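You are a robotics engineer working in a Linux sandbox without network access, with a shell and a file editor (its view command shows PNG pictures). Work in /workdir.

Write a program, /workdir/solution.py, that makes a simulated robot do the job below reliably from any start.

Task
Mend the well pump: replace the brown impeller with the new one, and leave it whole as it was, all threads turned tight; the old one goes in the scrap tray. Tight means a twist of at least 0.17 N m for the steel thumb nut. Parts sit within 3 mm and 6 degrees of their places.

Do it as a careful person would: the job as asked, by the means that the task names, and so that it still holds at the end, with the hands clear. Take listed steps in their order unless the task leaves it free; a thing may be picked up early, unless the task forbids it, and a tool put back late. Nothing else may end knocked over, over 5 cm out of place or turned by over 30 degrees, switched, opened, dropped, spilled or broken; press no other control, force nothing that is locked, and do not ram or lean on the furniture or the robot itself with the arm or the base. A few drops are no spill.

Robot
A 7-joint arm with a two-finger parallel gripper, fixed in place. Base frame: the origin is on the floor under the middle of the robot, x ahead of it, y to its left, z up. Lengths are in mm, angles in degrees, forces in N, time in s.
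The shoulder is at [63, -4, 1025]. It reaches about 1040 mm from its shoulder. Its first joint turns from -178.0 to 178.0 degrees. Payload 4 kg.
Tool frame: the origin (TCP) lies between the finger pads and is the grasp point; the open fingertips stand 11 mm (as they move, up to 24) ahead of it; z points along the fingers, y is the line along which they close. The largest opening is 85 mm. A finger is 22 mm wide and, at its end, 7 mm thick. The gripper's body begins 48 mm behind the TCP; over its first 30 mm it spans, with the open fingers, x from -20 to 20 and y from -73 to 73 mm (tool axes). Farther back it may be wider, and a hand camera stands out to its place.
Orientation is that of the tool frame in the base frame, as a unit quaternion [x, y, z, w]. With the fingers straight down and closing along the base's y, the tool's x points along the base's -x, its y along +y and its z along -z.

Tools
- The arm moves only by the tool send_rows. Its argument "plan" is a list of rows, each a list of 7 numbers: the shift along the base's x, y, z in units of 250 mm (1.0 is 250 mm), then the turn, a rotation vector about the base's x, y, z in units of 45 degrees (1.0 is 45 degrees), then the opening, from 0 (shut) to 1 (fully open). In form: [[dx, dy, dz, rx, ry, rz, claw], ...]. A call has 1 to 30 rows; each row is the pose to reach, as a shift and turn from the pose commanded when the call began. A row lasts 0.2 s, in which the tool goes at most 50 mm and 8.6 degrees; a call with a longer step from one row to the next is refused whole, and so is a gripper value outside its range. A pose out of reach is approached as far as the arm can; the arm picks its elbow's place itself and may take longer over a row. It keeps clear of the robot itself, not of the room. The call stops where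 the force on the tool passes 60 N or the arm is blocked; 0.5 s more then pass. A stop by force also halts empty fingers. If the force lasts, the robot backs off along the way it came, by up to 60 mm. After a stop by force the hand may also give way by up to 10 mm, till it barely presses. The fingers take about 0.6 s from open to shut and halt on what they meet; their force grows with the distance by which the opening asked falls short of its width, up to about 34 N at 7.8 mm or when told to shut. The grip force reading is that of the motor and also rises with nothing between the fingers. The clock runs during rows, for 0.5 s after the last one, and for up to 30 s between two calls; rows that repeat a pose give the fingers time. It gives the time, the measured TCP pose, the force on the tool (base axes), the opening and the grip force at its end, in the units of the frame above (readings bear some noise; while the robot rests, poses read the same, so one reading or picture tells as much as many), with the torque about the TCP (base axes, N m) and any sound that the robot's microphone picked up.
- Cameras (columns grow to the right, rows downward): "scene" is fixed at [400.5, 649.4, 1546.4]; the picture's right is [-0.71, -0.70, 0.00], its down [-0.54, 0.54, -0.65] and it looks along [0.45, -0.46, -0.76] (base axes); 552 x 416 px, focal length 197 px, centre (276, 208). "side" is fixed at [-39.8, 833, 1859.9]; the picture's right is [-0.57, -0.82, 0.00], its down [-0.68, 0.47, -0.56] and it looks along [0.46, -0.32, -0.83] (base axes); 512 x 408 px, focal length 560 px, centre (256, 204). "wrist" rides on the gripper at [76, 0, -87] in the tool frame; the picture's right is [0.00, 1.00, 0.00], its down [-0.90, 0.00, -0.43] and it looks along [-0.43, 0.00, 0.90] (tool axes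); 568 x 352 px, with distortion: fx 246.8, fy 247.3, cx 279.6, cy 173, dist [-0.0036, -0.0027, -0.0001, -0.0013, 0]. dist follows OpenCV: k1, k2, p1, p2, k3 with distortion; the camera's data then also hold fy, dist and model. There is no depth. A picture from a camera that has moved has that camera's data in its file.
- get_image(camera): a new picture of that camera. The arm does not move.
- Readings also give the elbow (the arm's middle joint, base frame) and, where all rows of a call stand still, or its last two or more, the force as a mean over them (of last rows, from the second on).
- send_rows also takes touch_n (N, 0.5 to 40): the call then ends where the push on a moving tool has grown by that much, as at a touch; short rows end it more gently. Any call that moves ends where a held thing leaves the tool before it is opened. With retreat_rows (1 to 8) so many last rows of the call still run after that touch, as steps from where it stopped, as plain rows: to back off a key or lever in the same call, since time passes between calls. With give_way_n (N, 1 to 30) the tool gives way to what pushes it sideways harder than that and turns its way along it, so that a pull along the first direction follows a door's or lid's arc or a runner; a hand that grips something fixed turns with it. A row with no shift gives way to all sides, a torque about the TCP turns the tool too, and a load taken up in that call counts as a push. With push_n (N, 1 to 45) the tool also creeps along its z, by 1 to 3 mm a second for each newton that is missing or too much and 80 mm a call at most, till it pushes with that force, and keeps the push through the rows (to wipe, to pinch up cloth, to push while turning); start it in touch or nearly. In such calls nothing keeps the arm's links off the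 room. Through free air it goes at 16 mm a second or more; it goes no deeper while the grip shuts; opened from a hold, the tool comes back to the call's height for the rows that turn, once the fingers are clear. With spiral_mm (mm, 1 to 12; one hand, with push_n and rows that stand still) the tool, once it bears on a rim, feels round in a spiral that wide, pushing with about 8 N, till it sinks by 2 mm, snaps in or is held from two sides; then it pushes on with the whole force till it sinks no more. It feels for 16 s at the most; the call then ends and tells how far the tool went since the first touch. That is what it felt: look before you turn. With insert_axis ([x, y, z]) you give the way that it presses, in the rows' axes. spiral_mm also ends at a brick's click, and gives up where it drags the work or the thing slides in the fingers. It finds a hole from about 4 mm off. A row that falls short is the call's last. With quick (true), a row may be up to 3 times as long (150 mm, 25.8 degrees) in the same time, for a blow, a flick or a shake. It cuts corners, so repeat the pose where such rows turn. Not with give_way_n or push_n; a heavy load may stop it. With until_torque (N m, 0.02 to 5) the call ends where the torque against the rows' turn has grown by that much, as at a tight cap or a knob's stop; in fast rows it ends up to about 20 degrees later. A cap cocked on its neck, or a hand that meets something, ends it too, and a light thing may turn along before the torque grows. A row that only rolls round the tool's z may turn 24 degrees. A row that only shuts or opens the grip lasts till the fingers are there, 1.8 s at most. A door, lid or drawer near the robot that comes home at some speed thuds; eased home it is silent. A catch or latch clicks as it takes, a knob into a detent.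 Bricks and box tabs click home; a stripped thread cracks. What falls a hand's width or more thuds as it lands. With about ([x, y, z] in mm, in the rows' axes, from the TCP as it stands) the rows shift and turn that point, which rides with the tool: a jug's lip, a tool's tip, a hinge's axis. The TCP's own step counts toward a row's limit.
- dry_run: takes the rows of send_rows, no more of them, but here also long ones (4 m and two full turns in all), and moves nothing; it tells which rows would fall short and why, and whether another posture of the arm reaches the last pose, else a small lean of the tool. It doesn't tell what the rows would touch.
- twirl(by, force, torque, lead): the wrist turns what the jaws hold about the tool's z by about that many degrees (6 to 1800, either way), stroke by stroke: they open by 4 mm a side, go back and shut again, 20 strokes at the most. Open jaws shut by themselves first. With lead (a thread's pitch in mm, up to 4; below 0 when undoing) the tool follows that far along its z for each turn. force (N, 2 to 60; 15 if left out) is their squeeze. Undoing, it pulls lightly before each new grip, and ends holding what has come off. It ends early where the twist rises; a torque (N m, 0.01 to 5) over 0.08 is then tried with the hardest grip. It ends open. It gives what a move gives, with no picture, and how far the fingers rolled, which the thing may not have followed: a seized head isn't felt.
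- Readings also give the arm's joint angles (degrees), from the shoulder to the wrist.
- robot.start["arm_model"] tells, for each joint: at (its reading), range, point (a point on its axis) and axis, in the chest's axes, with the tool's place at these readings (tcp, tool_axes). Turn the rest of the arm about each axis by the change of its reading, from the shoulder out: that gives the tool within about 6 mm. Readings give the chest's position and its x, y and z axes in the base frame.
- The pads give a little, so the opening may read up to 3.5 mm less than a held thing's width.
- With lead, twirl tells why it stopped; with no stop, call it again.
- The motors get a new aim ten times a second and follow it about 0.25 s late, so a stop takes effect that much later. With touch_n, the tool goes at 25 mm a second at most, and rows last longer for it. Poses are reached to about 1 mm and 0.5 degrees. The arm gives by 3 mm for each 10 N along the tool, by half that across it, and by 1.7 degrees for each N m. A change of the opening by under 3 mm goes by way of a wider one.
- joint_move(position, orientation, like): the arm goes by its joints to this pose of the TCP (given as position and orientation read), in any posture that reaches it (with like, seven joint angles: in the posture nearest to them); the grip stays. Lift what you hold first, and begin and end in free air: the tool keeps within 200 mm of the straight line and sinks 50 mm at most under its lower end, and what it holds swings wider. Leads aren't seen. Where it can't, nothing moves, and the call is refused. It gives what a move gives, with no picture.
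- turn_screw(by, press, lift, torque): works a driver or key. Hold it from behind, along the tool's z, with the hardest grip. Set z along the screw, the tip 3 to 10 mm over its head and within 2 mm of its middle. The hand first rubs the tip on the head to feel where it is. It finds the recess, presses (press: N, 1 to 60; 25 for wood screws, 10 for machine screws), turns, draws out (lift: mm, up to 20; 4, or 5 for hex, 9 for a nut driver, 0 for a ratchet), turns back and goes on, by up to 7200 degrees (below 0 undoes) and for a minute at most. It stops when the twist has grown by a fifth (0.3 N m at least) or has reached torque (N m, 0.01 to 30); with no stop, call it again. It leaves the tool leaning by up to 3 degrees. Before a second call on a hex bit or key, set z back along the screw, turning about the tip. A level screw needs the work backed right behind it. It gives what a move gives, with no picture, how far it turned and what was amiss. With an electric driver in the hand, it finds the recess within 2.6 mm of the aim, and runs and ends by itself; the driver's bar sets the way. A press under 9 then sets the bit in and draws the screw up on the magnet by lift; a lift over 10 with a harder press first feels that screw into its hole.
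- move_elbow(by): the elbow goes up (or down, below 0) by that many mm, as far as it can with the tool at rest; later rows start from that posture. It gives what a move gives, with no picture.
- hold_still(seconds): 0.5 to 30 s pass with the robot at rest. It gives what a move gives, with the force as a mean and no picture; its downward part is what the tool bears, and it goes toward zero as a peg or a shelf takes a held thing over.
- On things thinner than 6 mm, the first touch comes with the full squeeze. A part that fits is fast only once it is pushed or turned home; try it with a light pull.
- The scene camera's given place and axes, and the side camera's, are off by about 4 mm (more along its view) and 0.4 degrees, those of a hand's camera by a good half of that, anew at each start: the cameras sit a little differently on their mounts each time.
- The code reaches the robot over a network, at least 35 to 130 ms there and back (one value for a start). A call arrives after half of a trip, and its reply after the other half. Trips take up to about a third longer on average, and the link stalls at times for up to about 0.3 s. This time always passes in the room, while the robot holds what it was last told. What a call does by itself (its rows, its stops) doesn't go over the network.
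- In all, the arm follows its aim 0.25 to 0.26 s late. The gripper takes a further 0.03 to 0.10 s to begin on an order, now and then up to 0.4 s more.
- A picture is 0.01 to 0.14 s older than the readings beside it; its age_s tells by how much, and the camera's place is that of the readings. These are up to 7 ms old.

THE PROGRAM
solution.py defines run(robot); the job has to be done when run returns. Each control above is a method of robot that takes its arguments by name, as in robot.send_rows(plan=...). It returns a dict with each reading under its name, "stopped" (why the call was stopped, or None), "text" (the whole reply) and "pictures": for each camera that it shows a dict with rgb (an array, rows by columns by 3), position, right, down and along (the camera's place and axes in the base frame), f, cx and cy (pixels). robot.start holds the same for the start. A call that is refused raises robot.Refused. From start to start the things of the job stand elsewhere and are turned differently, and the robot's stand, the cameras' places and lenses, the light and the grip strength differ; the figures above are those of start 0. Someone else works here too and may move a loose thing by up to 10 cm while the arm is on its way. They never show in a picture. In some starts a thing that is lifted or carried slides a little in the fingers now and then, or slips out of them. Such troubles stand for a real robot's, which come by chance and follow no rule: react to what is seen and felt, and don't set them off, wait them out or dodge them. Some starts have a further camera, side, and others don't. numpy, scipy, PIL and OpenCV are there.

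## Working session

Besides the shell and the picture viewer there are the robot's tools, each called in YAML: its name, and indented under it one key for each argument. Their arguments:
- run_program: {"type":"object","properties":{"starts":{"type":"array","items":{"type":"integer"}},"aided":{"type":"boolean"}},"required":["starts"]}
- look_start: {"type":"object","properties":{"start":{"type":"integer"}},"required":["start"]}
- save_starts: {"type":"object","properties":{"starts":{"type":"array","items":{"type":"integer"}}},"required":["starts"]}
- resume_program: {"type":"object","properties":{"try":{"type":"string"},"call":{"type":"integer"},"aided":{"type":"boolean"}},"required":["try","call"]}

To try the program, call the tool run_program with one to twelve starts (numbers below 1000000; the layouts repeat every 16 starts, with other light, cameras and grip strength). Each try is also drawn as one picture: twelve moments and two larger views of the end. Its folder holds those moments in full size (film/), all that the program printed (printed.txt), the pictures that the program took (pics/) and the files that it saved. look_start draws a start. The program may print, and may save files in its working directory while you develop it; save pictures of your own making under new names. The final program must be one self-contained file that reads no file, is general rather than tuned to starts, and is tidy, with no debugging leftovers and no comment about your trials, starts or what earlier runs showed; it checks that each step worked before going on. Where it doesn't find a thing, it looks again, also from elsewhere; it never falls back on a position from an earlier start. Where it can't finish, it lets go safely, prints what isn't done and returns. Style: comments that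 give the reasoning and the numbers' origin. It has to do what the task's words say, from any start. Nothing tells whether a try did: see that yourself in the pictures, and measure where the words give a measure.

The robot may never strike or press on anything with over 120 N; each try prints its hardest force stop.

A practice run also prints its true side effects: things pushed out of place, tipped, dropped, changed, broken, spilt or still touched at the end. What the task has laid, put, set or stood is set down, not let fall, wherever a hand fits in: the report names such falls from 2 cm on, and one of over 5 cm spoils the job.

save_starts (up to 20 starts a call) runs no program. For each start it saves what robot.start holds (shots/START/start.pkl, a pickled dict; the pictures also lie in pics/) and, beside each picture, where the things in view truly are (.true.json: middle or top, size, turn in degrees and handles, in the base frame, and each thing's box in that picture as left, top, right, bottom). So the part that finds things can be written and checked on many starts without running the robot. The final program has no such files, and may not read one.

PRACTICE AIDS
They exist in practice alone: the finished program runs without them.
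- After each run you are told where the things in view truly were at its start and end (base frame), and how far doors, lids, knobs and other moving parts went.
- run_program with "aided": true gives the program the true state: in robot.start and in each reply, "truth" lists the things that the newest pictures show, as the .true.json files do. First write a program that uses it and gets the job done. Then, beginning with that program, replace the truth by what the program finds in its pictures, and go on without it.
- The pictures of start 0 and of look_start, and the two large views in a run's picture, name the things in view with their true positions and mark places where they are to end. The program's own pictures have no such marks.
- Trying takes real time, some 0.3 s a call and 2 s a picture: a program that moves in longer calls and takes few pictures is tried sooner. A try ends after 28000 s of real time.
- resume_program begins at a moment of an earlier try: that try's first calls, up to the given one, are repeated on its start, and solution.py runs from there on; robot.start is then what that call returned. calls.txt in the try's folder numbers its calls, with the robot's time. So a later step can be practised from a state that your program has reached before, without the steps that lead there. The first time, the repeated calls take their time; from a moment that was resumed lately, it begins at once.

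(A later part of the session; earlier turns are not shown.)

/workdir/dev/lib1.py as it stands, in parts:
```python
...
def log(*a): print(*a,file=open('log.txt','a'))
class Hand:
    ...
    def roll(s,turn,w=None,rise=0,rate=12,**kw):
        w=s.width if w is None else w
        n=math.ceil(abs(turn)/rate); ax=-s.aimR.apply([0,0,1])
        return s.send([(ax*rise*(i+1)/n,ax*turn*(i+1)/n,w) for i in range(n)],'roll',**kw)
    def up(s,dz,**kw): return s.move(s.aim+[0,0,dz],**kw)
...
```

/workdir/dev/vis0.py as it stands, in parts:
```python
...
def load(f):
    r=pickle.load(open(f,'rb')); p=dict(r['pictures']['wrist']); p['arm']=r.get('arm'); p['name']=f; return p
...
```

```bash
cd /workdir && cat solution.py && ls dev runs
```

```text
import numpy as np, pickle, math, time
from scipy.spatial.transform import Rotation as Rot
def wrap(a,period=360): return (a+period/2)%period-period/2
def unit(a): return np.array([math.cos(math.radians(a)),math.sin(math.radians(a))])
def down(yaw): return Rot.from_euler('z',yaw,degrees=True)*Rot.from_quat([0,1,0,0])
SKIP=('time','position','orientation','ft_','opening','grip_force','joint angles','elbow','chest','joints allow','truth','stopped','mean force')
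np.set_printoptions(suppress=True)
def log(*a): print(*a,file=open('log.txt','a'))
class Hand:
    def __init__(s,robot):
        s.r=robot; s.now=robot.start; s.width=min(85,s.now['opening']); s.sync(); s.npic=0
        if s.now['grip_force']>8: s.width=0
    def sync(s): s.aim,s.aimR=s.p,s.R
    @property
    def p(s): return np.array(s.now['position'],float)
    @property
    def R(s): return Rot.from_quat(s.now['orientation'])
    @property
    def yaw(s): return (s.aimR*down(0).inv()).as_euler('ZYX',degrees=True)[0]
    def az(s,p): return math.degrees(math.atan2(p[1],p[0]-60))
    def twist(s,p,yaw): return wrap(yaw-s.az(p)+180)
    def show(s,tag=''):
        l=s.now; yaw=np.round((s.R*down(0).inv()).as_euler('ZYX',degrees=True),1)
        log(tag,'t',l['time'],l['position'],yaw,'err',np.round(s.p-s.aim,1),'F',l.get('mean force',l['ft_force']),'T',l['ft_torque'],'open',l['opening'],l['grip_force'],'J3/7',l['joint angles'][2],l['joint angles'][6],(l['stopped'] or '').split('; the comm')[0])
        for x in l['text'].split('\n'):
            if not x.startswith(SKIP): log('    |',x)
    def send(s,steps,tag='',**kw):
        # steps: (shift, turn about z, width)
        rows=[[*(np.array(d,float)/250),*(np.array(r,float)/45),w/85] for d,r,w in steps]
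        s.now=s.r.send_rows(plan=[[float(x) for x in r] for r in rows],**kw)
        d,r,s.width=steps[-1]
        s.aim=s.aim+d; s.aimR=Rot.from_rotvec(r,degrees=True)*s.aimR
        s.show(tag)
        if s.now['stopped'] or 'push_n' in kw or 'out of reach' in s.now['text']: s.sync()
        return s.now
    def move(s,p=None,yaw=None,width=None,step=45,hold=0,tag='move',**kw):
        p=s.aim if p is None else np.array(p,float); w=s.width if width is None else width
        turn=0
        if yaw is not None:
            j=s.now['joint angles'][6]; q=j+wrap(s.twist(s.aim,s.yaw)-j)
            turn=s.twist(p,yaw)-q+wrap(s.az(p)-s.az(s.aim))
        d=p-s.aim; n=max(1,math.ceil(np.linalg.norm(d)/step))
        extra=turn-np.clip(turn,-8*n,8*n)
        if abs(extra)>16: s.roll(extra,w); turn-=extra
        rv=np.zeros(3) if yaw is None else np.array([0,0,turn])+(down(s.yaw)*s.aimR.inv()).as_rotvec(degrees=True)*0
        n=max(n,math.ceil(abs(turn)/8)); k=math.ceil(n/(30-hold)); n=math.ceil(n/k)
        for j in range(k):
            fix=down(s.yaw)*s.aimR.inv() if yaw is not None else Rot.identity()
            st=[(d/k*(i+1)/n,(Rot.from_rotvec(rv/k*(i+1)/n,degrees=True)*Rot.from_rotvec(fix.as_rotvec()*(i+1)/n)).as_rotvec(degrees=True),w) for i in range(n)]
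            s.send(st+[st[-1]]*hold,tag,**kw)
            if s.now['stopped']: break
        return s.now
    def roll(s,turn,w=None,rise=0,rate=12,**kw):
        w=s.width if w is None else w
        n=math.ceil(abs(turn)/rate); ax=-s.aimR.apply([0,0,1])
        return s.send([(ax*rise*(i+1)/n,ax*turn*(i+1)/n,w) for i in range(n)],'roll',**kw)
    def up(s,dz,**kw): return s.move(s.aim+[0,0,dz],**kw)
    def call(s,name,**kw):
        s.now=getattr(s.r,name)(**kw); s.show(name+str(kw))
        if name not in('hold_still','move_elbow'): s.sync()
        return s.now
    def pic(s,name,cam='wrist',truth=False):
        r=dict(s.r.get_image(camera=cam)); r['arm']={k:v for k,v in s.now.items() if k!='pictures'}
        pickle.dump(r,open(f'{s.npic:03d}_{name}.pkl','wb')); s.npic+=1
        if truth: log('    *',[(t['name'],t.get('foot_top_z'),t.get('centre',[0,0])[:2],t['yaw'],t.get('tilt')) for t in r.get('truth',[]) if 'tray' not in t['name'] and 'leaf' not in t['name'] and t.get('foot_top_z',[0])[0]>725])
        return r
def run(robot):
    h=Hand(robot); T={t['name']:t for t in robot.start['truth']}
    N=np.array(T['steel thumb nut']['centre'][:2]); az=h.az(N)
    h.move([*N,930],az+180-150,width=36,hold=1)
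    h.move([*N,879],step=10,hold=2)
    z=879
    for k in range(10):
        h.move(width=0,tag='shut')
        if k==0:
            for i in range(6): h.roll(1.5,rate=.75)
        h.roll(300,rise=300/360)
        z=h.aim[2]
        r=h.up(4,step=2,hold=2,tag='pull')
        if r['mean force'][2]>-3: break
        h.up(-4); h.move(width=34,tag='open'); h.roll(-300)
    h.pic('off',truth=True)
    h.up(25,hold=2); h.pic('up',truth=True)
    h.move([*N,z+9],step=5,hold=1); h.move(h.aim+[*(N-h.p[:2]),0],hold=1)
    h.up(-14,step=1.5,touch_n=5,tag='seat'); h.pic('seat',truth=True)
    h.roll(-300,push_n=5,rate=11); h.pic('started',truth=True)
    r=h.up(4,step=2,hold=2,tag='pull'); h.up(-4)
    for k in range(10):
        h.move(width=34,tag='open'); h.roll(300); h.move(width=0,tag='shut')
        r=h.roll(-300,rise=-300/360,until_torque=0.15)
        if r['stopped']: break
    h.pic('down',truth=True)
    h.call('hold_still',seconds=.5)
    for k in range(3):
        h.move(width=34,tag='open'); h.roll(30); h.move(width=0,tag='shut')
        r=h.roll(-20,rate=1,until_torque=0.3)
        h.pic('t',truth=True)
    for i in range(6): h.roll(-2,rate=1)
    h.pic('t',truth=True)
    h.move(width=34,tag='open')
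    h.call('twirl',by=90,lead=1.0,torque=0.3)
    h.pic('t',truth=True)
    h.up(40)
dev:
lib0.py
lib1.py
mont.py
vis0.py

runs:
002_start0
003_start0
004_start0
005_start0
006_start0
006_start1
006_start11
006_start12
006_start13
006_start14
006_start15
006_start2
006_start3
006_start4
006_start7
006_start8
007_start3
007_start5
```

```bash
cd /workdir && cat dev/vis0.py dev/mont.py
```

```text
import numpy as np, pickle, cv2, glob
from scipy.spatial.transform import Rotation as Rot
from scipy.optimize import least_squares
def load(f):
    r=pickle.load(open(f,'rb')); p=dict(r['pictures']['wrist']); p['arm']=r.get('arm'); p['name']=f; return p
def pose(p,c=np.zeros(6)):
    R=np.array([p['right'],p['down'],p['along']],float).T
    U,_,Vt=np.linalg.svd(R); R=U@Vt
    return np.array(p['position'])+R@c[:3], R@Rot.from_rotvec(c[3:],degrees=True).as_matrix()
def proj(p,X,c=np.zeros(6)):
    o,R=pose(p,c); q=(np.asarray(X,float)-o)@R; x=q[...,0]/q[...,2]; y=q[...,1]/q[...,2]
    k1,k2,p1,p2,k3=p['dist']; r2=x*x+y*y; g=1+k1*r2+k2*r2*r2
    return np.stack([p['f']*(x*g+2*p1*x*y+p2*(r2+2*x*x))+p['cx'],p['fy']*(y*g+p1*(r2+2*y*y)+2*p2*x*y)+p['cy']],-1)
def W(P,u,v,z):
    a=np.radians(P[3]); u,v,z=np.broadcast_arrays(u,v,z)
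    return np.stack([P[0]+u*np.cos(a)-v*np.sin(a),P[1]+u*np.sin(a)+v*np.cos(a),P[2]+z],-1)
def rect(p,P,z,half,res,c=np.zeros(6),cu=0,cv=0):
    g=np.arange(-half,half+1e-6,res); U,V=np.meshgrid(g+cu,-g+cv); uv=proj(p,W(P,U,V,z),c).astype(np.float32)
    return cv2.remap(p['rgb'],uv[...,0],uv[...,1],cv2.INTER_CUBIC)
def samp(img,uv):
    sh=uv.shape[:-1]; uv=uv.reshape(-1,1,2).astype(np.float32)
    out=[cv2.remap(img,uv[i:i+30000,:,0],uv[i:i+30000,:,1],cv2.INTER_LINEAR,borderMode=cv2.BORDER_REPLICATE) for i in range(0,len(uv),30000)]
    return np.concatenate(out).reshape(*sh,-1)
def screw_px(p,P,c,u,v):
    im=rect(p,P,8.5,9,.25,c,u,v).astype(float)
    b=(im[...,2]-im[...,0])/(im.sum(-1)+30)
    g=np.arange(-9,9.01,.25); U,V=np.meshgrid(g,-g)
    cu=cv=0
    for it in range(6):
        r=np.hypot(U-cu,V-cv); ring=b[(r>6)&(r<7.5)]
        if len(ring)<10: return None
        bg=np.median(ring)
        w=np.clip((bg*0.8-b)/(bg*0.6),0,1)*(r<6.5)
        if w.sum()<1: return None
        cu,cv=(w*U).sum()/w.sum(),(w*V).sum()/w.sum()
    if bg<.1 or np.percentile(ring,3)<.6*bg or not 35<w.sum()/16<95: return None
    return proj(p,W(P,u+cu,v+cv,8.5),c), w.sum()/16
C0=np.array([-1.75,.47,-1.88,-.24,-.15,.40]); P0=np.array([547.91,463.04,720,-45.02])
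def panel(f,P,z,half,cu=0,cv=0,circ=(),size=480,c=C0):
    res=2*half/size; im=rect(load(f'/workdir/runs/{f}.pkl'),P,z,half,res,c,cu,cv)[:size,:size].copy()
    for k in range(-int(half//5)*5,int(half)+1,5):
        x=int(size/2+k/res); L=12 if k%10==0 else 6
        cv2.line(im,(x,0),(x,L),(255,0,0)); cv2.line(im,(0,x),(L,x),(255,0,0))
    for r in circ:
        for a in np.arange(0,360,15): cv2.circle(im,(int(size/2+r/res*np.cos(np.radians(a))),int(size/2+r/res*np.sin(np.radians(a)))),1,(0,255,0),-1)
    cv2.putText(im,f'{f[-8:]} z{z}',(20,size-8),0,.5,(255,255,0)); return im
def sheet(ims,cols=4,out='/tmp/m.png'):
    while len(ims)%cols: ims.append(ims[0]*0)
    cv2.imwrite(out,np.vstack([np.hstack(ims[i:i+cols]) for i in range(0,len(ims),cols)])[...,::-1])
import sys,pickle
from PIL import Image, ImageDraw
# mont.py out scale cols rot files...
out,sc,cols,rot=sys.argv[1],float(sys.argv[2]),int(sys.argv[3]),int(sys.argv[4])
ims=[]
for f in sys.argv[5:]:
    if f.endswith('.pkl'): im=Image.fromarray(list(pickle.load(open(f,'rb'))['pictures'].values())[0]['rgb'])
    else: im=Image.open(f).convert('RGB')
    if rot: im=im.rotate(180)
    im=im.resize((int(im.width*sc),int(im.height*sc)),Image.LANCZOS); ImageDraw.Draw(im).text((3,3),f.split('/')[-1],fill=(255,255,0)); ims.append(im)
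w=max(i.width for i in ims);h=max(i.height for i in ims)
M=Image.new('RGB',(w*cols,h*((len(ims)+cols-1)//cols)))
for k,i in enumerate(ims): M.paste(i,(k%cols*w,k//cols*h))
M.save(out)
```

```bash
cd /workdir && tail -n 36 runs/007_start3/log.txt | sed -e "s/\[('steel sleeve.*('steel thumb nut'/nut/" | cut -c1-230
```

```text
shut t 223.5 [408.1, 391.0, 878.1] [27.3 -0.1 -0. ] err [ 0.2  0.  -1.9] F [0.17, 0.53, -0.04] T [-0.02, 0.0, 0.03] open 23.4 43.8 J3/7 -42.7 133.8 
roll t 229.1 [407.9, 391.1, 877.2] [87.  -0.1 -0.2] err [-0.   0.1 -2. ] F [1.7, 2.8, -0.4] T [0.08, -0.08, 0.05] open 23.4 43.5 J3/7 34.0 -121.5 
open t 230.1 [407.3, 390.6, 877.2] [87.6 -0.1 -0.2] err [-0.6 -0.4 -2. ] F [0.4, 0.62, -0.28] T [0.01, -0.02, 0.02] open 34.4 0.1 J3/7 33.8 -121.1 
roll t 235.7 [408.3, 389.6, 877.3] [27.5 -0.2 -0.3] err [ 0.4 -1.4 -1.9] F [-0.5, -0.2, 0.0] T [-0.01, 0.0, 0.01] open 34.4 0.0 J3/7 -42.9 133.7 
shut t 237.0 [407.4, 390.7, 877.2] [27.4 -0.2 -0.2] err [-0.5 -0.3 -2. ] F [-0.34, 1.49, 0.14] T [0.03, 0.05, 0.0] open 23.5 44.0 J3/7 -42.9 133.5 
roll t 239.2 [407.8, 391.1, 876.7] [-52.9   0.2   0.1] err [-0.1  0.1 -1.7] F [0.3, 0.2, -1.0] T [0.03, 0.01, -0.11] open 23.2 44.0 J3/7 -23.3 65.1 stopped in row 8: the torque grew by the amount asked
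    * nut, [852.0, 867.0], [408.0, 391.0], 175.0, 0)]
hold_still{'seconds': 0.5} t 240.4 [407.8, 391.1, 876.7] [-52.8   0.1  -0.1] err [0. 0. 0.] F [0.03, -0.28, -0.06] T [-0.02, -0.04, 0.0] open 23.2 43.9 J3/7 -23.4 65.2 
open t 241.4 [407.8, 391.2, 876.8] [-52.8   0.1  -0.1] err [0.  0.1 0.1] F [0.31, -0.22, -0.23] T [0.01, -0.03, -0.03] open 33.8 0.1 J3/7 -23.4 65.3 
roll t 242.6 [407.5, 391.2, 877.0] [-22.8   0.    0.1] err [-0.3  0.1  0.3] F [0.1, 0.5, -1.1] T [-0.01, 0.0, -0.01] open 33.8 0.1 J3/7 -31.2 90.4 
shut t 243.6 [407.3, 391.1, 877.0] [-22.8   0.    0.1] err [-0.5  0.   0.3] F [0.08, -0.43, 0.48] T [-0.04, -0.02, 0.04] open 23.2 43.9 J3/7 -31.2 90.5 
roll t 251.0 [407.6, 391.4, 876.9] [-38.8  -0.   -0.1] err [-0.2  0.3  0.2] F [-0.1, 0.8, 0.0] T [0.04, -0.14, 0.05] open 23.2 43.5 J3/7 -27.2 76.9 stopped in row 17: the torque grew by the amount asked
    * nut, [852.0, 867.0], [408.0, 391.0], 160.0, 0)]
open t 252.1 [407.6, 391.5, 877.0] [-38.6  -0.   -0.1] err [0.  0.1 0.1] F [0.18, -0.09, -0.22] T [0.01, 0.0, -0.02] open 33.9 0.1 J3/7 -27.2 77.0 
roll t 253.3 [407.7, 391.5, 877.0] [-8.6  0.   0. ] err [0.1 0.1 0.1] F [-0.1, 0.2, -0.1] T [-0.03, -0.06, -0.01] open 33.9 0.0 J3/7 -35.1 102.5 
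shut t 254.3 [407.9, 391.1, 876.9] [-8.6  0.1 -0.1] err [ 0.3 -0.3  0. ] F [0.23, -0.07, -0.05] T [-0.04, -0.02, 0.02] open 23.4 44.0 J3/7 -35.0 102.5 
roll t 255.5 [407.9, 391.1, 876.9] [-9.9 -0.  -0.1] err [ 0.3 -0.3  0. ] F [0.3, -0.8, 0.0] T [-0.07, 0.03, -0.02] open 23.4 44.6 J3/7 -34.7 101.3 stopped in row 3: the torque grew by the amount asked
    * nut, [852.0, 867.0], [408.0, 391.0], 158.0, 0)]
open t 256.6 [407.9, 391.1, 876.9] [-9.6 -0.  -0.1] err [0. 0. 0.] F [0.08, -0.28, -0.27] T [-0.02, 0.02, -0.02] open 34.0 0.1 J3/7 -34.8 101.5 
roll t 257.8 [408.4, 390.7, 877.1] [20.7 -0.1  0.1] err [ 0.5 -0.4  0.2] F [0.6, -0.3, 0.0] T [0.0, 0.03, 0.02] open 34.0 0.1 J3/7 -42.4 127.4 
shut t 259.0 [408.2, 391.1, 877.3] [20.6 -0.1 -0. ] err [0.3 0.  0.4] F [0.31, -0.25, 0.16] T [-0.01, -0.07, 0.09] open 23.1 44.1 J3/7 -42.4 127.3 
roll t 260.0 [408.2, 391.1, 877.2] [20.1 -0.1 -0. ] err [0.3 0.  0.3] F [-0.2, -0.5, -0.2] T [0.06, 0.01, -0.08] open 23.1 43.6 J3/7 -42.3 127.0 stopped in row 2: the torque grew by the amount asked
    * nut, [852.0, 867.0], [408.0, 391.0], 158.0, 0)]
roll t 261.3 [408.2, 391.1, 877.2] [18.9 -0.1 -0. ] err [0. 0. 0.] F [0.3, 0.4, 0.8] T [0.01, 0.0, 0.34] open 23.1 44.4 J3/7 -42.0 125.9 
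roll t 262.3 [408.3, 391.1, 877.1] [17.1 -0.1 -0. ] err [ 0.1  0.  -0.1] F [0.0, -0.9, 0.6] T [0.0, 0.0, 0.35] open 23.1 44.2 J3/7 -41.5 124.3 
roll t 264.0 [408.3, 391.1, 877.0] [14.9  0.   0. ] err [ 0.1  0.  -0.2] F [0.7, 1.9, -3.2] T [-0.14, -0.02, 0.32] open 23.6 44.3 J3/7 -41.0 122.5 
roll t 265.0 [408.3, 391.1, 877.0] [13.3  0.  -0.1] err [ 0.1  0.  -0.2] F [0.5, -0.7, 0.1] T [-0.13, 0.01, 0.37] open 23.6 43.9 J3/7 -40.6 121.0 
roll t 266.0 [408.3, 391.1, 876.9] [11.3  0.1 -0.1] err [ 0.1  0.  -0.3] F [-0.3, -1.0, 0.1] T [-0.02, -0.02, 0.41] open 23.6 43.9 J3/7 -40.1 119.4 
roll t 267.0 [408.3, 391.1, 876.8] [ 9.2  0.1 -0.1] err [ 0.1  0.  -0.4] F [0.1, 0.0, -0.2] T [0.01, 0.0, 0.33] open 23.6 44.0 J3/7 -39.6 117.7 
    * nut, [852.0, 867.0], [408.0, 391.0], 150.0, 0)]
open t 268.8 [408.1, 391.1, 877.0] [8.3 0.  0. ] err [-0.1  0.  -0.2] F [0.1, 0.04, -0.41] T [-0.01, -0.02, -0.02] open 34.0 0.1 J3/7 -39.4 116.8 
twirl{'by': 90, 'lead': 1.0, 'torque': 0.3} t 291.6 [407.6, 390.8, 876.1] [ 1.3  0.1 -0.1] err [-0.6 -0.3 -1.1] F [-0.25, 0.09, -0.14] T [0.0, 0.0, -0.01] open 35.3 0.0 J3/7 -38.4 110.3 the twist at the wrist rose to the torque as
    | fingers rolled: 60.0
    | strokes: 4
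    * nut, [852.0, 867.0], [408.0, 391.0], 141.0, 0)]
move t 293.0 [406.6, 389.0, 915.0] [1.3 0.1 0. ] err [-1.  -1.8 -1.1] F [0.1, 0.4, -1.1] T [0.01, 0.02, -0.01] open 33.8 0.1 J3/7 -39.9 111.9 
```

```bash
cd /workdir && cat runs/007_start3/printed.txt | tail -20; ls runs/007_start3; ls runs/00[2-5]_start0/*.pkl | xargs -n1 basename | tr '\n' ' '; python -c "
import pickle
s=pickle.load(open('shots/0/start.pkl','rb'))
print(s.keys()); print(s['text'][:1500])
import json,glob
print(glob.glob('shots/0/*'),glob.glob('shots/0/pics/*'))
"
```

```text
000_off.pkl
001_up.pkl
002_seat.pkl
003_started.pkl
004_down.pkl
005_t.pkl
006_t.pkl
007_t.pkl
008_t.pkl
009_t.pkl
calls.txt
film
film.png
log.txt
pics
printed.txt
solution.py
card0.pkl card1.pkl card2.pkl card3.pkl card4.pkl imp0.pkl imp1.pkl pump0.pkl pump1.pkl pump2.pkl n0.pkl n1.pkl n2.pkl n3.pkl n4.pkl a0.pkl a1.pkl a2.pkl b0.pkl b1.pkl b2.pkl c0.pkl c1.pkl c2.pkl c3.pkl c4.pkl d0.pkl d1.pkl d2.pkl d3.pkl d4.pkl e.pkl el.pkl f0.pkl f1.pkl f2.pkl f3.pkl g0.pkl g1.pkl g2.pkl g2l.pkl h0.pkl h1.pkl h2.pkl h3.pkl i0.pkl i1.pkl i2.pkl i2l.pkl j0.pkl j1.pkl j2.pkl j3.pkl dict_keys(['stopped', 'text', 'time', 'position', 'orientation', 'ft_force', 'ft_torque', 'opening', 'grip_force', 'joint angles', 'elbow', 'chest position', 'chest axes', 'pictures', 'arm_model'])
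time: 0.0
position: [374.7, 266.3, 1129.7]
orientation: [0.0, 1.0, 0.0, 0.0]
ft_force: [-0.5, 0.2, 0.1]
ft_torque: [0.02, 0.01, 0.02]
opening: 85.1
grip_force: 0.1
joint angles: [38.5, 13.5, -2.2, 75.5, 0.5, 90.9, 139.4]
elbow: [140.6, 56.1, 1434.3]
chest position: [0.1, -0.1, 1024.9]
chest axes: [[1.0, -0.0002, 0.0], [0.0002, 1.0, 0.0], [0.0, 0.0, 1.0]]
['shots/0/start.pkl', 'shots/0/pics'] ['shots/0/pics/000_wrist.true.json', 'shots/0/pics/000_scene.png', 'shots/0/pics/000_side.true.json', 'shots/0/pics/000_wrist.json', 'shots/0/pics/000_scene.json', 'shots/0/pics/000_scene.true.json', 'shots/0/pics/000_wrist.png', 'shots/0/pics/000_side.json', 'shots/0/pics/000_side.png']
```

```bash
cd /workdir && sed -n '/^def run/,$p' runs/005_start0/solution.py | head -70; ls runs/002_start0/*.pkl runs/003_start0/*.pkl runs/004_start0/*.pkl | tr '\n' ' '; python dev/mont.py /tmp/m.png 1 3 1 runs/005_start0/{f0,f2,g0,g2,h0,h2,i0,i2,j0}.pkl runs/002_start0/imp{0,1}.pkl runs/005_start0/j2.pkl
```

```text
def run(robot):
    a=Arm(robot); a.claw=0
    a.go(W(0,-60,960))
    park(a,170,30,802,54,'e')
    views(a,'f',820)
    a.go(W(0,0,838),step=10,claw=66/85,hold=2); a.go(claw=0,hold=2); a.pic('g0'); a.rel(dz=70,step=5); a.pic('g1')
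    a.go(W(0,-60,910))
    park(a,150,-70,746,46,'g2')
    views(a,'h',815)
    a.go(W(0,0,839),step=10,claw=50/85,hold=2); a.go(claw=0,hold=2); a.pic('i0'); a.rel(dz=70,step=5); a.pic('i1')
    a.go(W(0,-60,910))
    park(a,70,-150,746,38,'i2')
    views(a,'j',815)
runs/002_start0/card0.pkl runs/002_start0/card1.pkl runs/002_start0/card2.pkl runs/002_start0/card3.pkl runs/002_start0/card4.pkl runs/002_start0/imp0.pkl runs/002_start0/imp1.pkl runs/002_start0/pump0.pkl runs/002_start0/pump1.pkl runs/002_start0/pump2.pkl runs/003_start0/n0.pkl runs/003_start0/n1.pkl runs/003_start0/n2.pkl runs/003_start0/n3.pkl runs/003_start0/n4.pkl runs/004_start0/a0.pkl runs/004_start0/a1.pkl runs/004_start0/a2.pkl runs/004_start0/b0.pkl runs/004_start0/b1.pkl runs/004_start0/b2.pkl runs/004_start0/c0.pkl runs/004_start0/c1.pkl runs/004_start0/c2.pkl runs/004_start0/c3.pkl runs/004_start0/c4.pkl runs/004_start0/d0.pkl runs/004_start0/d1.pkl runs/004_start0/d2.pkl runs/004_start0/d3.pkl runs/004_start0/d4.pkl 
```

View /tmp/m.png

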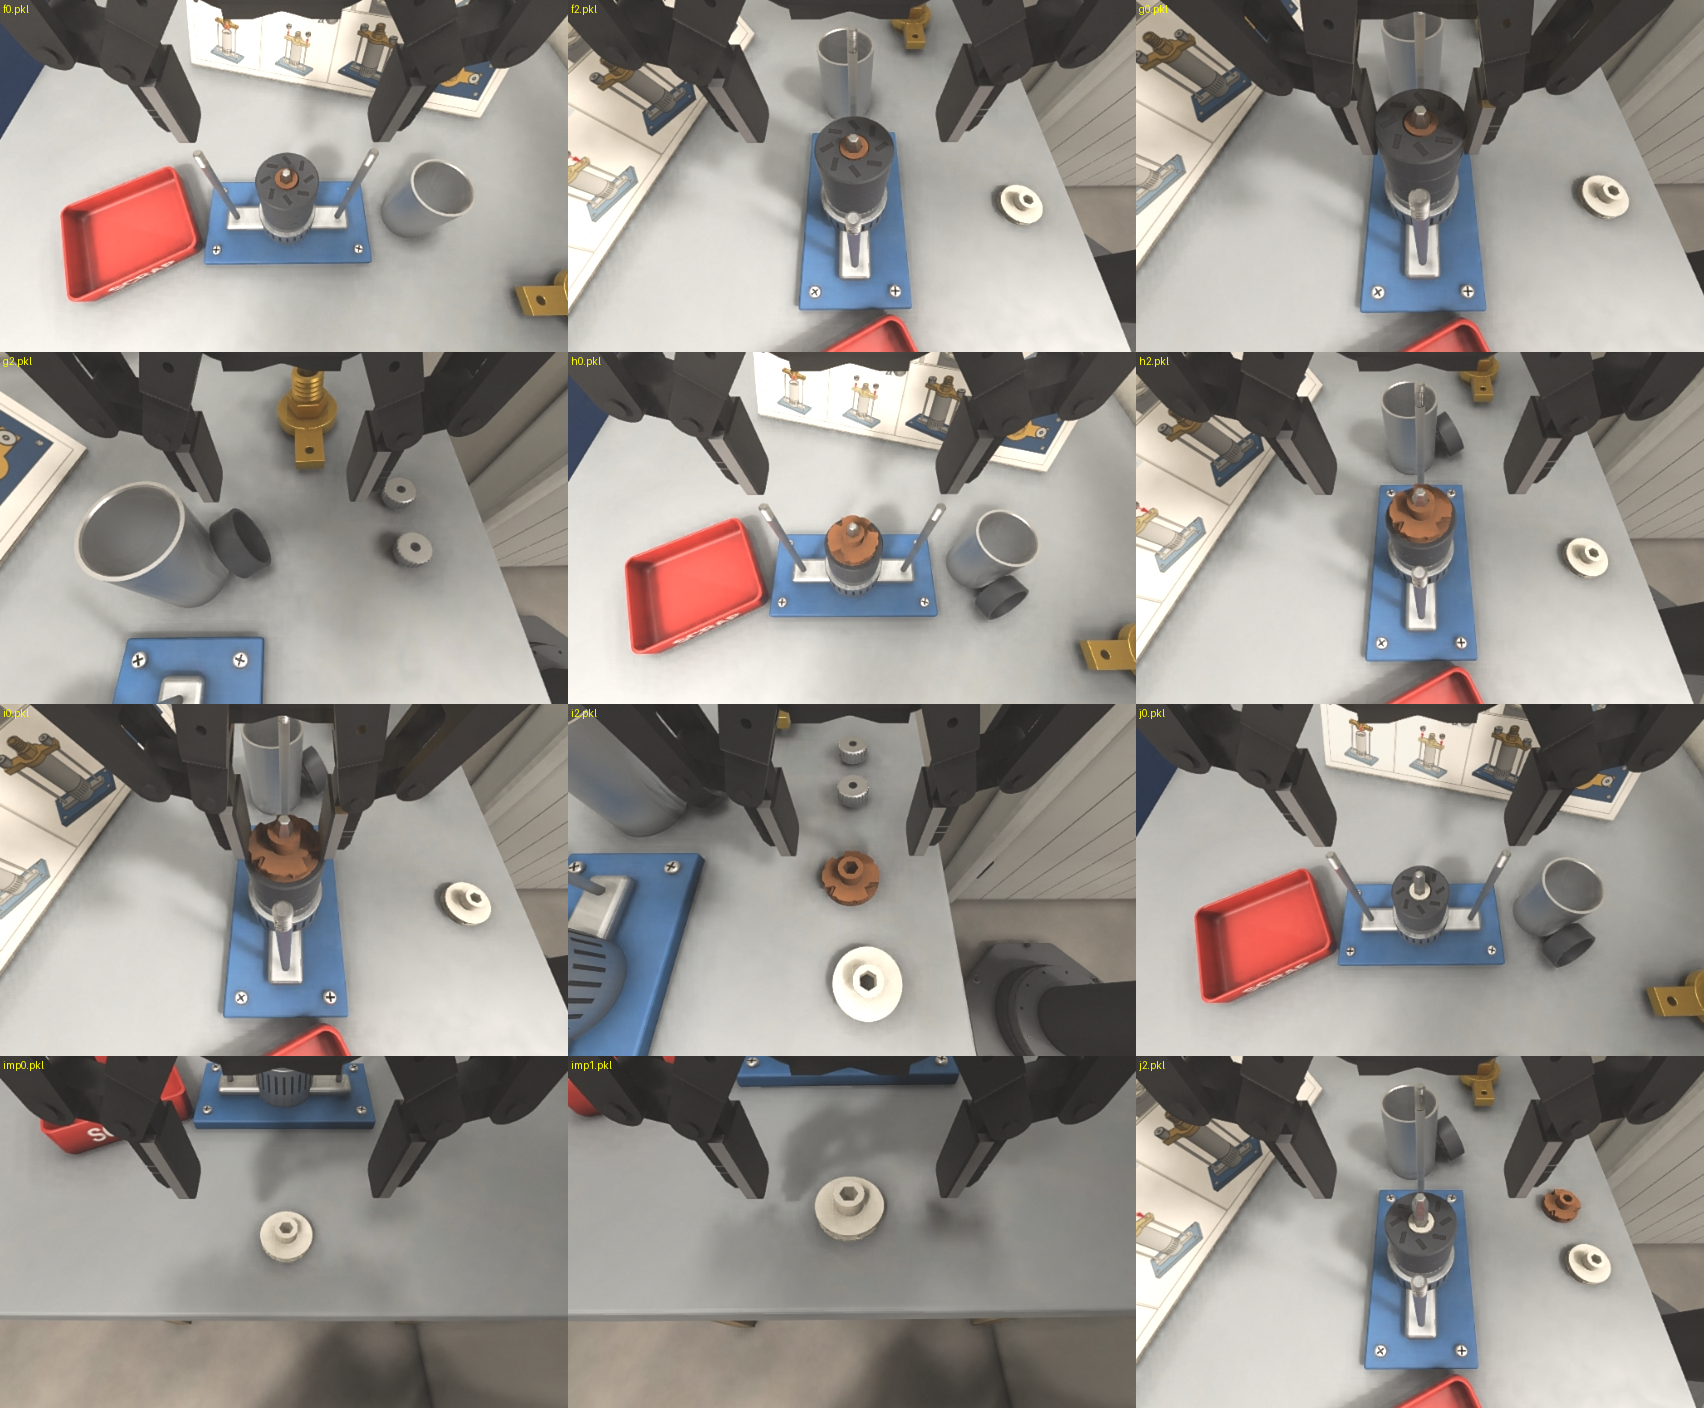

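```bash
mkdir -p /workdir/src && cd /workdir && cat > src/a_base.py <<'EOF'
"""Mend the well pump: strip it down to the brown impeller, scrap that, fit the new one, build it up.

Lengths are in mm, angles in degrees, forces in N. The hand camera does all the measuring: it is
calibrated on the pump itself, and parts are then found by fitting their outlines to its pictures.
"""
import math

import cv2
import numpy as np
from scipy import ndimage
from scipy.optimize import least_squares
from scipy.spatial.transform import Rotation

UP = np.array([0.0, 0.0, 1.0])


class Failed(Exception):
    """The job can't go on."""


class Slipped(Exception):
    """The part that was in the fingers has left them."""


def wrap(angle, period=360):
    return (angle + period / 2) % period - period / 2


def heading(vector):
    return math.degrees(math.atan2(vector[1], vector[0]))


def level(angle):
    """The level unit vector with this heading."""
    return np.array([math.cos(math.radians(angle)), math.sin(math.radians(angle)), 0.0])


def spin(*vector):
    return Rotation.from_rotvec(np.ravel(vector), degrees=True)


def length(vector):
    return float(np.linalg.norm(vector))


class Pose:
    """A place and a turn; called with points in its own axes, it gives them in the outer ones."""

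    def __init__(self, place, turn=Rotation.identity()):
        self.place, self.turn = np.array(place, float), turn

    def __call__(self, points):
        return np.asarray(points, float) @ self.turn.as_matrix().T + self.place

    def __mul__(self, inner):
        return Pose(self(inner.place), self.turn * inner.turn)

    def inverse(self):
        return Pose(-self.turn.inv().apply(self.place), self.turn.inv())

    def shifted(self, by):
        return Pose(self.place + by, self.turn)

    @property
    def axis(self):
        return self.turn.apply(UP)

    @property
    def yaw(self):
        return heading(self.turn.apply([1, 0, 0]))

    @property
    def tilt(self):
        return math.degrees(math.acos(np.clip(self.axis[2], -1, 1)))


def upright(place, yaw=0.0):
    return Pose(place, spin(yaw * UP))


EOF
cat > src/b_shapes.py <<'EOF'
# ---------------------------------------------------------------- the shapes of the things

class Prism:
    """An upright prism; its section is a circle (given by a radius) or a convex polygon."""

    def __init__(self, section, low, high, u=0.0, cut=False):
        self.round = np.isscalar(section)
        self.section = section if self.round else np.array(section, float)
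        self.low, self.high, self.middle, self.cut = low, high, np.array([u, 0.0]), cut

    def distance(self, points):
        """How far outside the points are (below 0: inside); exact near the faces."""
        flat = points[..., :2] - self.middle
        if self.round:
            side = np.hypot(flat[..., 0], flat[..., 1]) - self.section
        else:
            run = np.roll(self.section, -1, 0) - self.section
            out = run[:, ::-1] * [1, -1] / np.linalg.norm(run, axis=1)[:, None]
            side = (flat @ out.T - (out * self.section).sum(1)).max(-1)
        return np.maximum(side, np.maximum(self.low - points[..., 2], points[..., 2] - self.high))

    def edges(self, eye, gap):
        """Short strokes (start, end) along both rims and the upright edges, as seen from eye."""
        if self.round:
            steps = max(16, int(2 * math.pi * self.section / gap))
            angles = np.linspace(0, 2 * math.pi, steps + 1)
            rim = self.section * np.c_[np.cos(angles), np.sin(angles)]
            to_eye = eye[:2] - self.middle
            aside = math.degrees(math.acos(min(1, self.section / (length(to_eye) + 1e-9))))
            posts = [self.section * level(heading(to_eye) + s * aside)[:2] for s in (-1, 1) if aside]
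        else:
            posts = self.section
            rim = np.vstack([np.linspace(a, b, max(4, int(length(b - a) / gap)), endpoint=False)
                             for a, b in zip(posts, np.roll(posts, -1, 0))] + [posts[:1]])
        lines = [np.c_[rim + self.middle, np.full(len(rim), z)] for z in (self.low, self.high)]
        steps = max(2, int((self.high - self.low) / gap / 2))
        lines += [np.linspace([*(p + self.middle), self.low], [*(p + self.middle), self.high], steps)
                  for p in posts]
        return np.vstack([line[:-1] for line in lines]), np.vstack([line[1:] for line in lines])


def hexagon(across_flats):
    """Two of its flats face along x."""
    return [across_flats / math.sqrt(3) * level(30 + 60 * k)[:2] for k in range(6)]


def oblong(long, wide):
    return np.array([[1, -1], [1, 1], [-1, 1], [-1, -1]]) * [long / 2, wide / 2]


class Shape:
    """Prisms put together or cut out. The origin is the middle of the underside."""

    def __init__(self, *prisms):
        self.prisms = prisms
        self.height = max(p.high for p in prisms if not p.cut)
        self.radius = max(p.section if p.round else length(p.section[0]) for p in prisms)

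    def distance(self, points):
        solid = np.min([p.distance(points) for p in self.prisms if not p.cut], 0)
        return np.max([solid] + [-p.distance(points) for p in self.prisms if p.cut], 0)

    def outline(self, eye):
        """Points on the edges that show from eye (in the shape's axes), and the edges' ways."""
        gap = 1.2 + self.radius / 25
        starts, ends = (np.vstack(x) for x in zip(*(p.edges(eye, gap) for p in self.prisms)))
        points, ways = (starts + ends) / 2, ends - starts
        ways /= np.linalg.norm(ways, axis=1)[:, None]
        sight = (eye - points) / np.linalg.norm(eye - points, axis=1)[:, None]
        steps = np.geomspace(1, math.hypot(2 * self.radius, self.height), 24)
        shows = self.distance(points[:, None] + sight[:, None] * steps[:, None]).min(1) > -0.3
        # A true edge has both matter and air next to it.
        around = self.distance(points[:, None] + 0.6 * (np.indices((2, 2, 2)).reshape(3, 8).T * 2 - 1))
        shows &= (around.min(1) < 0) & (around.max(1) > 0)
        return points[shows], ways[shows]


# The sizes are those of this type of pump, measured in close pictures and between the fingers.
ROD_SPAN = 52       # of each tie rod from the pump's axis
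ROD_TOP = 143.5     # this and the next heights are over the table
SHAFT_TOP = 120
NUT_SEAT, HEAD_SEAT, SLEEVE_SEAT, DIFFUSER_SEAT, IMPELLER_SEAT = 132, 111, 44, 56, 57
STAGE, STAGES = 18, 3
PLATE = (170, 90, 10)
TRAY = (120, 100, 28)
TRAY_FLOOR = 4

SCREW = Shape(Prism(4.3, 0, 2))
SCREWS = [(u, v, PLATE[2]) for u in (-72, 72) for v in (-32, 32)]
NUT = Shape(Prism(11.6, 0, 15), Prism(3.5, -1, 16, cut=True))
SPOUT = Shape(Prism(13, 0, 4), Prism(9, -1, 5, cut=True))
HEAD = Shape(Prism(24, 0, 11), Prism(28, 11, 21), Prism(oblong(128, 24), 11, 21),
             Prism(hexagon(32), 21, 35), Prism(13, 35, 55), Prism(9, -1, 56, cut=True),
             *(Prism(4, 10, 22, u, cut=True) for u in (-ROD_SPAN, ROD_SPAN)))
SLEEVE = Shape(Prism(27, 0, 78), Prism(24.3, -1, 79, cut=True))
DIFFUSER = Shape(Prism(23, 0, 18), Prism(9, -1, 19, cut=True), Prism(21, -1, 16, cut=True))
IMPELLER = Shape(Prism(19, 0, 8), Prism(8, 8, 18), Prism(hexagon(8.6), -1, 19, cut=True))


def fingertip(opening):
    """How far the fingertips stand ahead of the TCP; they swing on 57 mm links."""
    return float(np.interp(opening, [0, 24, 38, 54, 70, 85], [24, 24, 22.6, 20, 16, 10.6]))


EOF
cat > src/c_view.py <<'EOF'
# ---------------------------------------------------------------- pictures

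def pick(image, pixels):
    """The image's values at these (column, row) places, interpolated; 0 outside of it."""
    flat = pixels.reshape(-1, 2).astype(np.float32)
    flat = np.vstack([flat, np.zeros((-len(flat) % 512, 2), np.float32)]).reshape(-1, 512, 2)
    values = cv2.remap(image, flat, None, cv2.INTER_LINEAR).reshape(-1, *image.shape[2:])
    return values[:pixels[..., 0].size].reshape(pixels.shape[:-1] + image.shape[2:])


def ramp(value, low, high):
    return np.clip((value - low) / (high - low), 0, 1)


class View:
    """One picture with its camera. mount is the camera's error: a shift and a turn in its axes."""

    FAIR_EDGE = 0.03  # slope of the log brightness per pixel; the grain gives about 0.005

    def __init__(self, picture, mount=np.zeros(6), tool=None, opening=85.0):
        axes = np.array([picture['right'], picture['down'], picture['along']], float).T
        self.told = Pose(picture['position'], Rotation.from_matrix(axes))
        self.focal = np.array([picture['f'], picture.get('fy') or picture['f']])
        self.centre = np.array([picture['cx'], picture['cy']])
        self.lens = picture.get('dist') or [0] * 5
        self.tool, self.opening = tool, opening
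        self.remount(mount)
        # Most of any picture is grey table and wall, which gives the camera's colour cast.
        rgb = np.asarray(picture['rgb'], np.float32)[..., :3]
        grey = rgb[(np.ptp(rgb, axis=2) < 0.3 * rgb.max(2)) & (rgb.min(2) > 70)]
        cast = np.median(grey / grey.mean(1, keepdims=True), 0) if len(grey) > 500 else np.ones(3)
        self.rgb = (rgb / cast).astype(np.float32)
        logs = cv2.GaussianBlur(np.log(self.rgb + 25), (0, 0), 0.6)
        gx, gy = (cv2.Scharr(logs, -1, *order) / 32 for order in ((1, 0), (0, 1)))
        self.slopes = np.dstack([(gx * gx).mean(2), (gx * gy).mean(2), (gy * gy).mean(2)])

    def remount(self, mount):
        self.camera = self.told * Pose(mount[:3], spin(mount[3:]))

    def pixels(self, points):
        seen = (np.asarray(points, float) - self.camera.place) @ self.camera.turn.as_matrix()
        x, y = (np.clip(seen[..., k] / np.maximum(seen[..., 2], 1), -2, 2) for k in (0, 1))
        k1, k2, p1, p2, k3 = self.lens
        r = x * x + y * y
        gain = 1 + r * (k1 + r * (k2 + r * k3))
        bent = np.stack([x * gain + 2 * p1 * x * y + p2 * (r + 2 * x * x),
                         y * gain + 2 * p2 * x * y + p1 * (r + 2 * y * y)], -1)
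        return bent * self.focal + self.centre

    def shows(self, points):
        """Which points are in the picture and not behind the robot's own hand."""
        pixels = self.pixels(points)
        clear = ((pixels > 3) & (pixels < np.array(self.rgb.shape[1::-1]) - 4)).all(-1)
        if self.tool is None:
            return clear
        half, tip = self.opening / 2, fingertip(self.opening)
        boxes = [([-22, -45, -90], [22, 45, -43])]  # the palm
        for side in (-1, 1):  # each pad and its links, a little over their size
            for x, near, far, low in ((12.5, half - 0.3, half + 10, tip + 1.5),
                                      (16, half + 2, half + 21, tip - 20),
                                      (21, min(half, 5), 75, tip - 40)):
                boxes.append(([-x, min(side * near, side * far), -60],
                              [x, max(side * near, side * far), low]))
        into = self.tool.inverse()
        eye = into(self.camera.place)
        sight = into(points) - eye + 1e-9
        for corners in boxes:
            a, b = ((np.array(corner) - eye) / sight for corner in corners)
            enter, leave = np.minimum(a, b).max(-1), np.maximum(a, b).min(-1)
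            clear &= (enter > leave) | (enter > 1) | (leave < 0)
        return clear

    def tint(self, name):
        """How well each pixel has one of the job's colours, from 0 to 1."""
        r, g, b = np.moveaxis(self.rgb / (self.rgb.sum(2, keepdims=True) + 30), 2, 0)
        green = (g - b) / (np.abs(r - b) + 0.01)  # 0 for red, 1 for yellow
        return {'blue': lambda: ramp(b - r, 0.08, 0.16) * ramp(g - r, 0.03, 0.07),
                'red': lambda: ramp(r - g, 0.15, 0.25) * ramp(green, 0.25, 0.15),
                'brown': lambda: ramp(r - b, 0.1, 0.2) * ramp(green, 0.15, 0.25) * ramp(green, 0.6, 0.5),
                'brass': lambda: ramp(r - b, 0.1, 0.2) * ramp(green, 0.45, 0.55)}[name]().astype(np.float32)

    def edge(self, pixels, normals):
        """The picture's slope across an edge that is thought to be here, and along it."""
        xx, xy, yy = np.moveaxis(pick(self.slopes, pixels), -1, 0)
        across = xx * normals[..., 0] ** 2 + 2 * xy * normals.prod(-1) + yy * normals[..., 1] ** 2
        return np.sqrt(np.maximum(across, 0)), np.sqrt(np.maximum(xx + yy - across, 0))

    def outline(self, shape, pose):
        """The shape's edge points as it would stand at pose, and their normals in the picture."""
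        points, ways = shape.outline(pose.inverse()(self.camera.place))
        points, ways = pose(points), pose.turn.apply(ways)
        ways = self.pixels(points + ways) - self.pixels(points)
        return points, ways[:, ::-1] * [1, -1] / (np.linalg.norm(ways, axis=1)[:, None] + 1e-9)

    def match(self, shape, pose, shifts=np.zeros((1, 3))):
        """For each shift of the pose: how much of the shape's outline is there, from 0 to 1."""
        points, normals = self.outline(shape, pose)
        points = points + shifts[:, None]
        across, along = self.edge(self.pixels(points), normals)
        sharp = np.maximum(across - 1.5 * along, 0)
        shown = self.shows(points)
        # What is mostly hidden can't score well.
        return (shown * sharp / (sharp + self.FAIR_EDGE)).sum(1) / np.maximum(
            shown.sum(1), 0.6 * len(normals) + 1)

    def search(self, shape, poses, reach, step=1.0):
        """The best (match, pose) among these poses, each slid up to reach across the table."""
        line = np.arange(-int(reach / step), int(reach / step) + 1) * step
        shifts = np.array([(x, y, 0) for x in line for y in line])
        scores = np.array([self.match(shape, pose, shifts) for pose in poses])
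        which, where = np.unravel_index(scores.argmax(), scores.shape)
        return scores.max(), poses[which].shifted(shifts[where])

    def fit(self, shape, pose, spread, axes=Rotation.identity()):
        """Draw the outline onto the nearest edges. spread tells how far off the pose may be:
        three shifts and three turns (about the shape's middle) in the given axes."""
        middle = pose([0, 0, shape.height / 2])

        def moved(amounts):
            shift, turn = (axes.apply(x) for x in np.reshape(amounts * spread, (2, 3)))
            return Pose(middle + shift, spin(turn)) * Pose(-middle)

        amounts, offsets = np.zeros(6), np.arange(-3, 3.01, 0.25)
        for window in (2.5, 1.8, 1.3, 1.3):
            points, normals = self.outline(shape, moved(amounts) * pose)
            shown = self.shows(points)
            points, normals = points[shown], normals[shown]
            if len(points) < 8:
                break
            pixels = self.pixels(points)
            across, along = self.edge(pixels[:, None] + normals[:, None] * offsets[:, None],
                                      normals[:, None])
            across = ndimage.gaussian_filter1d(across, 1.6, axis=1)
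            peaks = np.maximum(across - along, 0) * (across == ndimage.maximum_filter1d(across, 5, 1))
            peaks[:, [0, -1]] = 0
            peaks = peaks / (peaks + self.FAIR_EDGE) * np.exp(-(offsets / window) ** 2 / 2)
            gaps, trust = offsets[peaks.argmax(1)], peaks.max(1)
            back = moved(amounts).inverse()(points)
            effect = np.stack([((self.pixels(moved(amounts + 0.01 * e)(back)) - pixels) * normals).sum(1)
                               for e in np.eye(6)], 1) / 0.01
            change = np.zeros(6)
            for _ in range(6):
                # Neighbouring points err alike, so each counts as good to only a pixel.
                weighted = effect.T * trust / (1 + ((gaps - effect @ change) / (window / 3)) ** 2)
                change = np.linalg.solve(weighted @ effect + np.eye(6), weighted @ gaps - amounts)
            amounts += change
        return moved(amounts) * pose


class Grid:
    """Square cells on a level plane, round a middle."""

    def __init__(self, middle, reach, cell):
        self.cell, self.corner = cell, np.array(middle[:2]) - reach
        self.x, self.y = np.indices((int(2 * reach / cell) + 1,) * 2) * cell + self.corner[:, None, None]

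    def at(self, z):
        return np.dstack([self.x, self.y, np.full(self.x.shape, float(z))])

    def place(self, index, z):
        return np.array([self.x[tuple(index)], self.y[tuple(index)], z])

    def outside(self, pose, long, wide):
        """Each cell's distance from an oblong at this pose (below 0: inside)."""
        over = np.abs(pose.inverse()(self.at(pose.place[2]))[..., :2]) - [long / 2, wide / 2]
        return np.linalg.norm(np.maximum(over, 0), axis=2) + np.minimum(over.max(2), 0)

    def stamp(self, yaw, long, wide, rim=0):
        """A filter for the mean over an oblong, or with rim over a band that runs round it."""
        small = Grid([0, 0], self.cell * math.ceil((math.hypot(long, wide) / 2 + 2 * rim) / self.cell),
                     self.cell)
        gap = small.outside(upright([0, 0, 0], yaw), long, wide)
        weights = np.abs(gap - rim) <= rim / 2 if rim else ramp(gap, self.cell / 2, -self.cell / 2)
        return (weights / weights.sum()).astype(np.float32)


def spot_pump(views, grid, heights, yaws):
    """The best (score, pose) for a blue plate with a brass bar high over it, and the score of
    every cell. The leaflet's flat drawings have both colours too, but not at both heights."""
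    tints = [(view.tint('blue'), view.tint('brass')) for view in views]
    best, scores = (0.0, None), np.zeros(grid.x.shape)
    stamps = [(grid.stamp(yaw, *PLATE[:2]), grid.stamp(yaw, *PLATE[:2], rim=16), grid.stamp(yaw, 90, 30))
              for yaw in yaws]
    for z in heights:
        planes = [(pick(blue, view.pixels(grid.at(z + PLATE[2]))),
                   pick(brass, view.pixels(grid.at(z + NUT_SEAT))))
                  for view, (blue, brass) in zip(views, tints)]
        for yaw, (plate, band, bar) in zip(yaws, stamps):
            score = np.mean([np.sqrt(np.maximum(cv2.filter2D(blue, -1, plate) - cv2.filter2D(blue, -1, band), 0)
                                     * np.maximum(cv2.filter2D(brass, -1, bar), 0))
                             for blue, brass in planes], 0)
            scores = np.maximum(scores, score)
            if score.max() > best[0]:
                best = score.max(), upright(grid.place(np.unravel_index(score.argmax(), score.shape), z), yaw)
    return best


EOF
cat > dev/t.py <<'EOF'
import sys,glob,pickle,time,json,numpy as np,cv2
from scipy.spatial.transform import Rotation
for _f in sorted(glob.glob('/workdir/src/[a-y]_*.py')): exec(compile(open(_f).read(),_f,'exec'))
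np.set_printoptions(suppress=True,precision=2,linewidth=200)
def ld(f,mount=np.zeros(6)):
    r=pickle.load(open(f,'rb')); a=r.get('arm'); p=r['pictures']['wrist']
    if a: tool=Pose(a['position'],Rotation.from_quat(a['orientation'])); op=a['opening']
    else: tool=None; op=85
    v=View(p,mount,tool,op); v.truth=r.get('truth'); v.raw=p['rgb']; v.arm=a; v.file=f
    if tool is None:
        c=Pose([76,0,-87],Rotation.from_matrix(np.array([[0,1,0],[-.9,0,-.43],[-.43,0,.9]]).T)); v.tool=v.told*c.inverse()
    return v
def truth(k):
    T={}
    for f in glob.glob(f'/workdir/shots/{k%16}/pics/*.true.json'):
        j=json.load(open(f)); j=j if isinstance(j,list) else j.get('things',j.get('truth'))
        for t in j: T.setdefault(t['name'],t)
    return T
def sheet(ims,cols=4,out='/tmp/m.png'):
    ims=list(ims)
    while len(ims)%cols: ims.append(ims[0]*0)
    cv2.imwrite(out,np.vstack([np.hstack(ims[i:i+cols]) for i in range(0,len(ims),cols)])[...,::-1])
def crop(v,items,half=70,size=320,label='',at=None):
    if at is None: at=items[0][1]([0,0,items[0][0].height/2])
    c=v.pixels(at); s=size/(2*half)
    M=np.array([[-s,0,size/2+s*c[0]],[0,-s,size/2+s*c[1]]])
    im=cv2.warpAffine(v.raw,M,(size,size),flags=cv2.INTER_CUBIC)
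    for shape,pose in items:
        pts,n=v.outline(shape,pose); sh=v.shows(pts)
        for p,ok in zip(v.pixels(pts)@M[:,:2].T+M[:,2],sh):
            x,y=int(round(p[0])),int(round(p[1]))
            if 0<=x<size and 0<=y<size: im[y:y+2,x:x+2]=(0,255,0) if ok else (255,0,255)
    cv2.putText(im,label,(3,12),0,.4,(255,255,0)); return im
EOF
cat > /tmp/t1.py <<'EOF'
exec(open('/workdir/dev/t.py').read())
for k in range(16):
    s=pickle.load(open(f'/workdir/shots/{k}/start.pkl','rb')); T=truth(k)
    vs=[View(p) for p in s['pictures'].values()]
    t=time.time(); sc,P=spot_pump(vs,Grid([60,0],900,10),range(560,941,20),range(0,180,15))
    h=T['brass pump head']; 
    print(k,list(s['pictures']),round(float(sc),2),P.place-[*h['centre'][:2],720],round(wrap(P.yaw-h['yaw'],180)),round(time.time()-t,1),[round(float(spot_pump([v],Grid(P.place,30,10),[720],[h['yaw']])[0]),2) for v in vs],s['position'])
EOF
python /tmp/t1.py
```

```text
Traceback (most recent call last):
  File "/tmp/t1.py", line 4, in <module>
    vs=[View(p) for p in s['pictures'].values()]
        ~~~~^^^
  File "/workdir/src/c_view.py", line 25, in __init__
    self.lens = picture.get('dist') or [0] * 5
                ^^^^^^^^^^^^^^^^^^^^^^^^^^^^^^
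ValueError: The truth value of an array with more than one element is ambiguous. Use a.any() or a.all()
```

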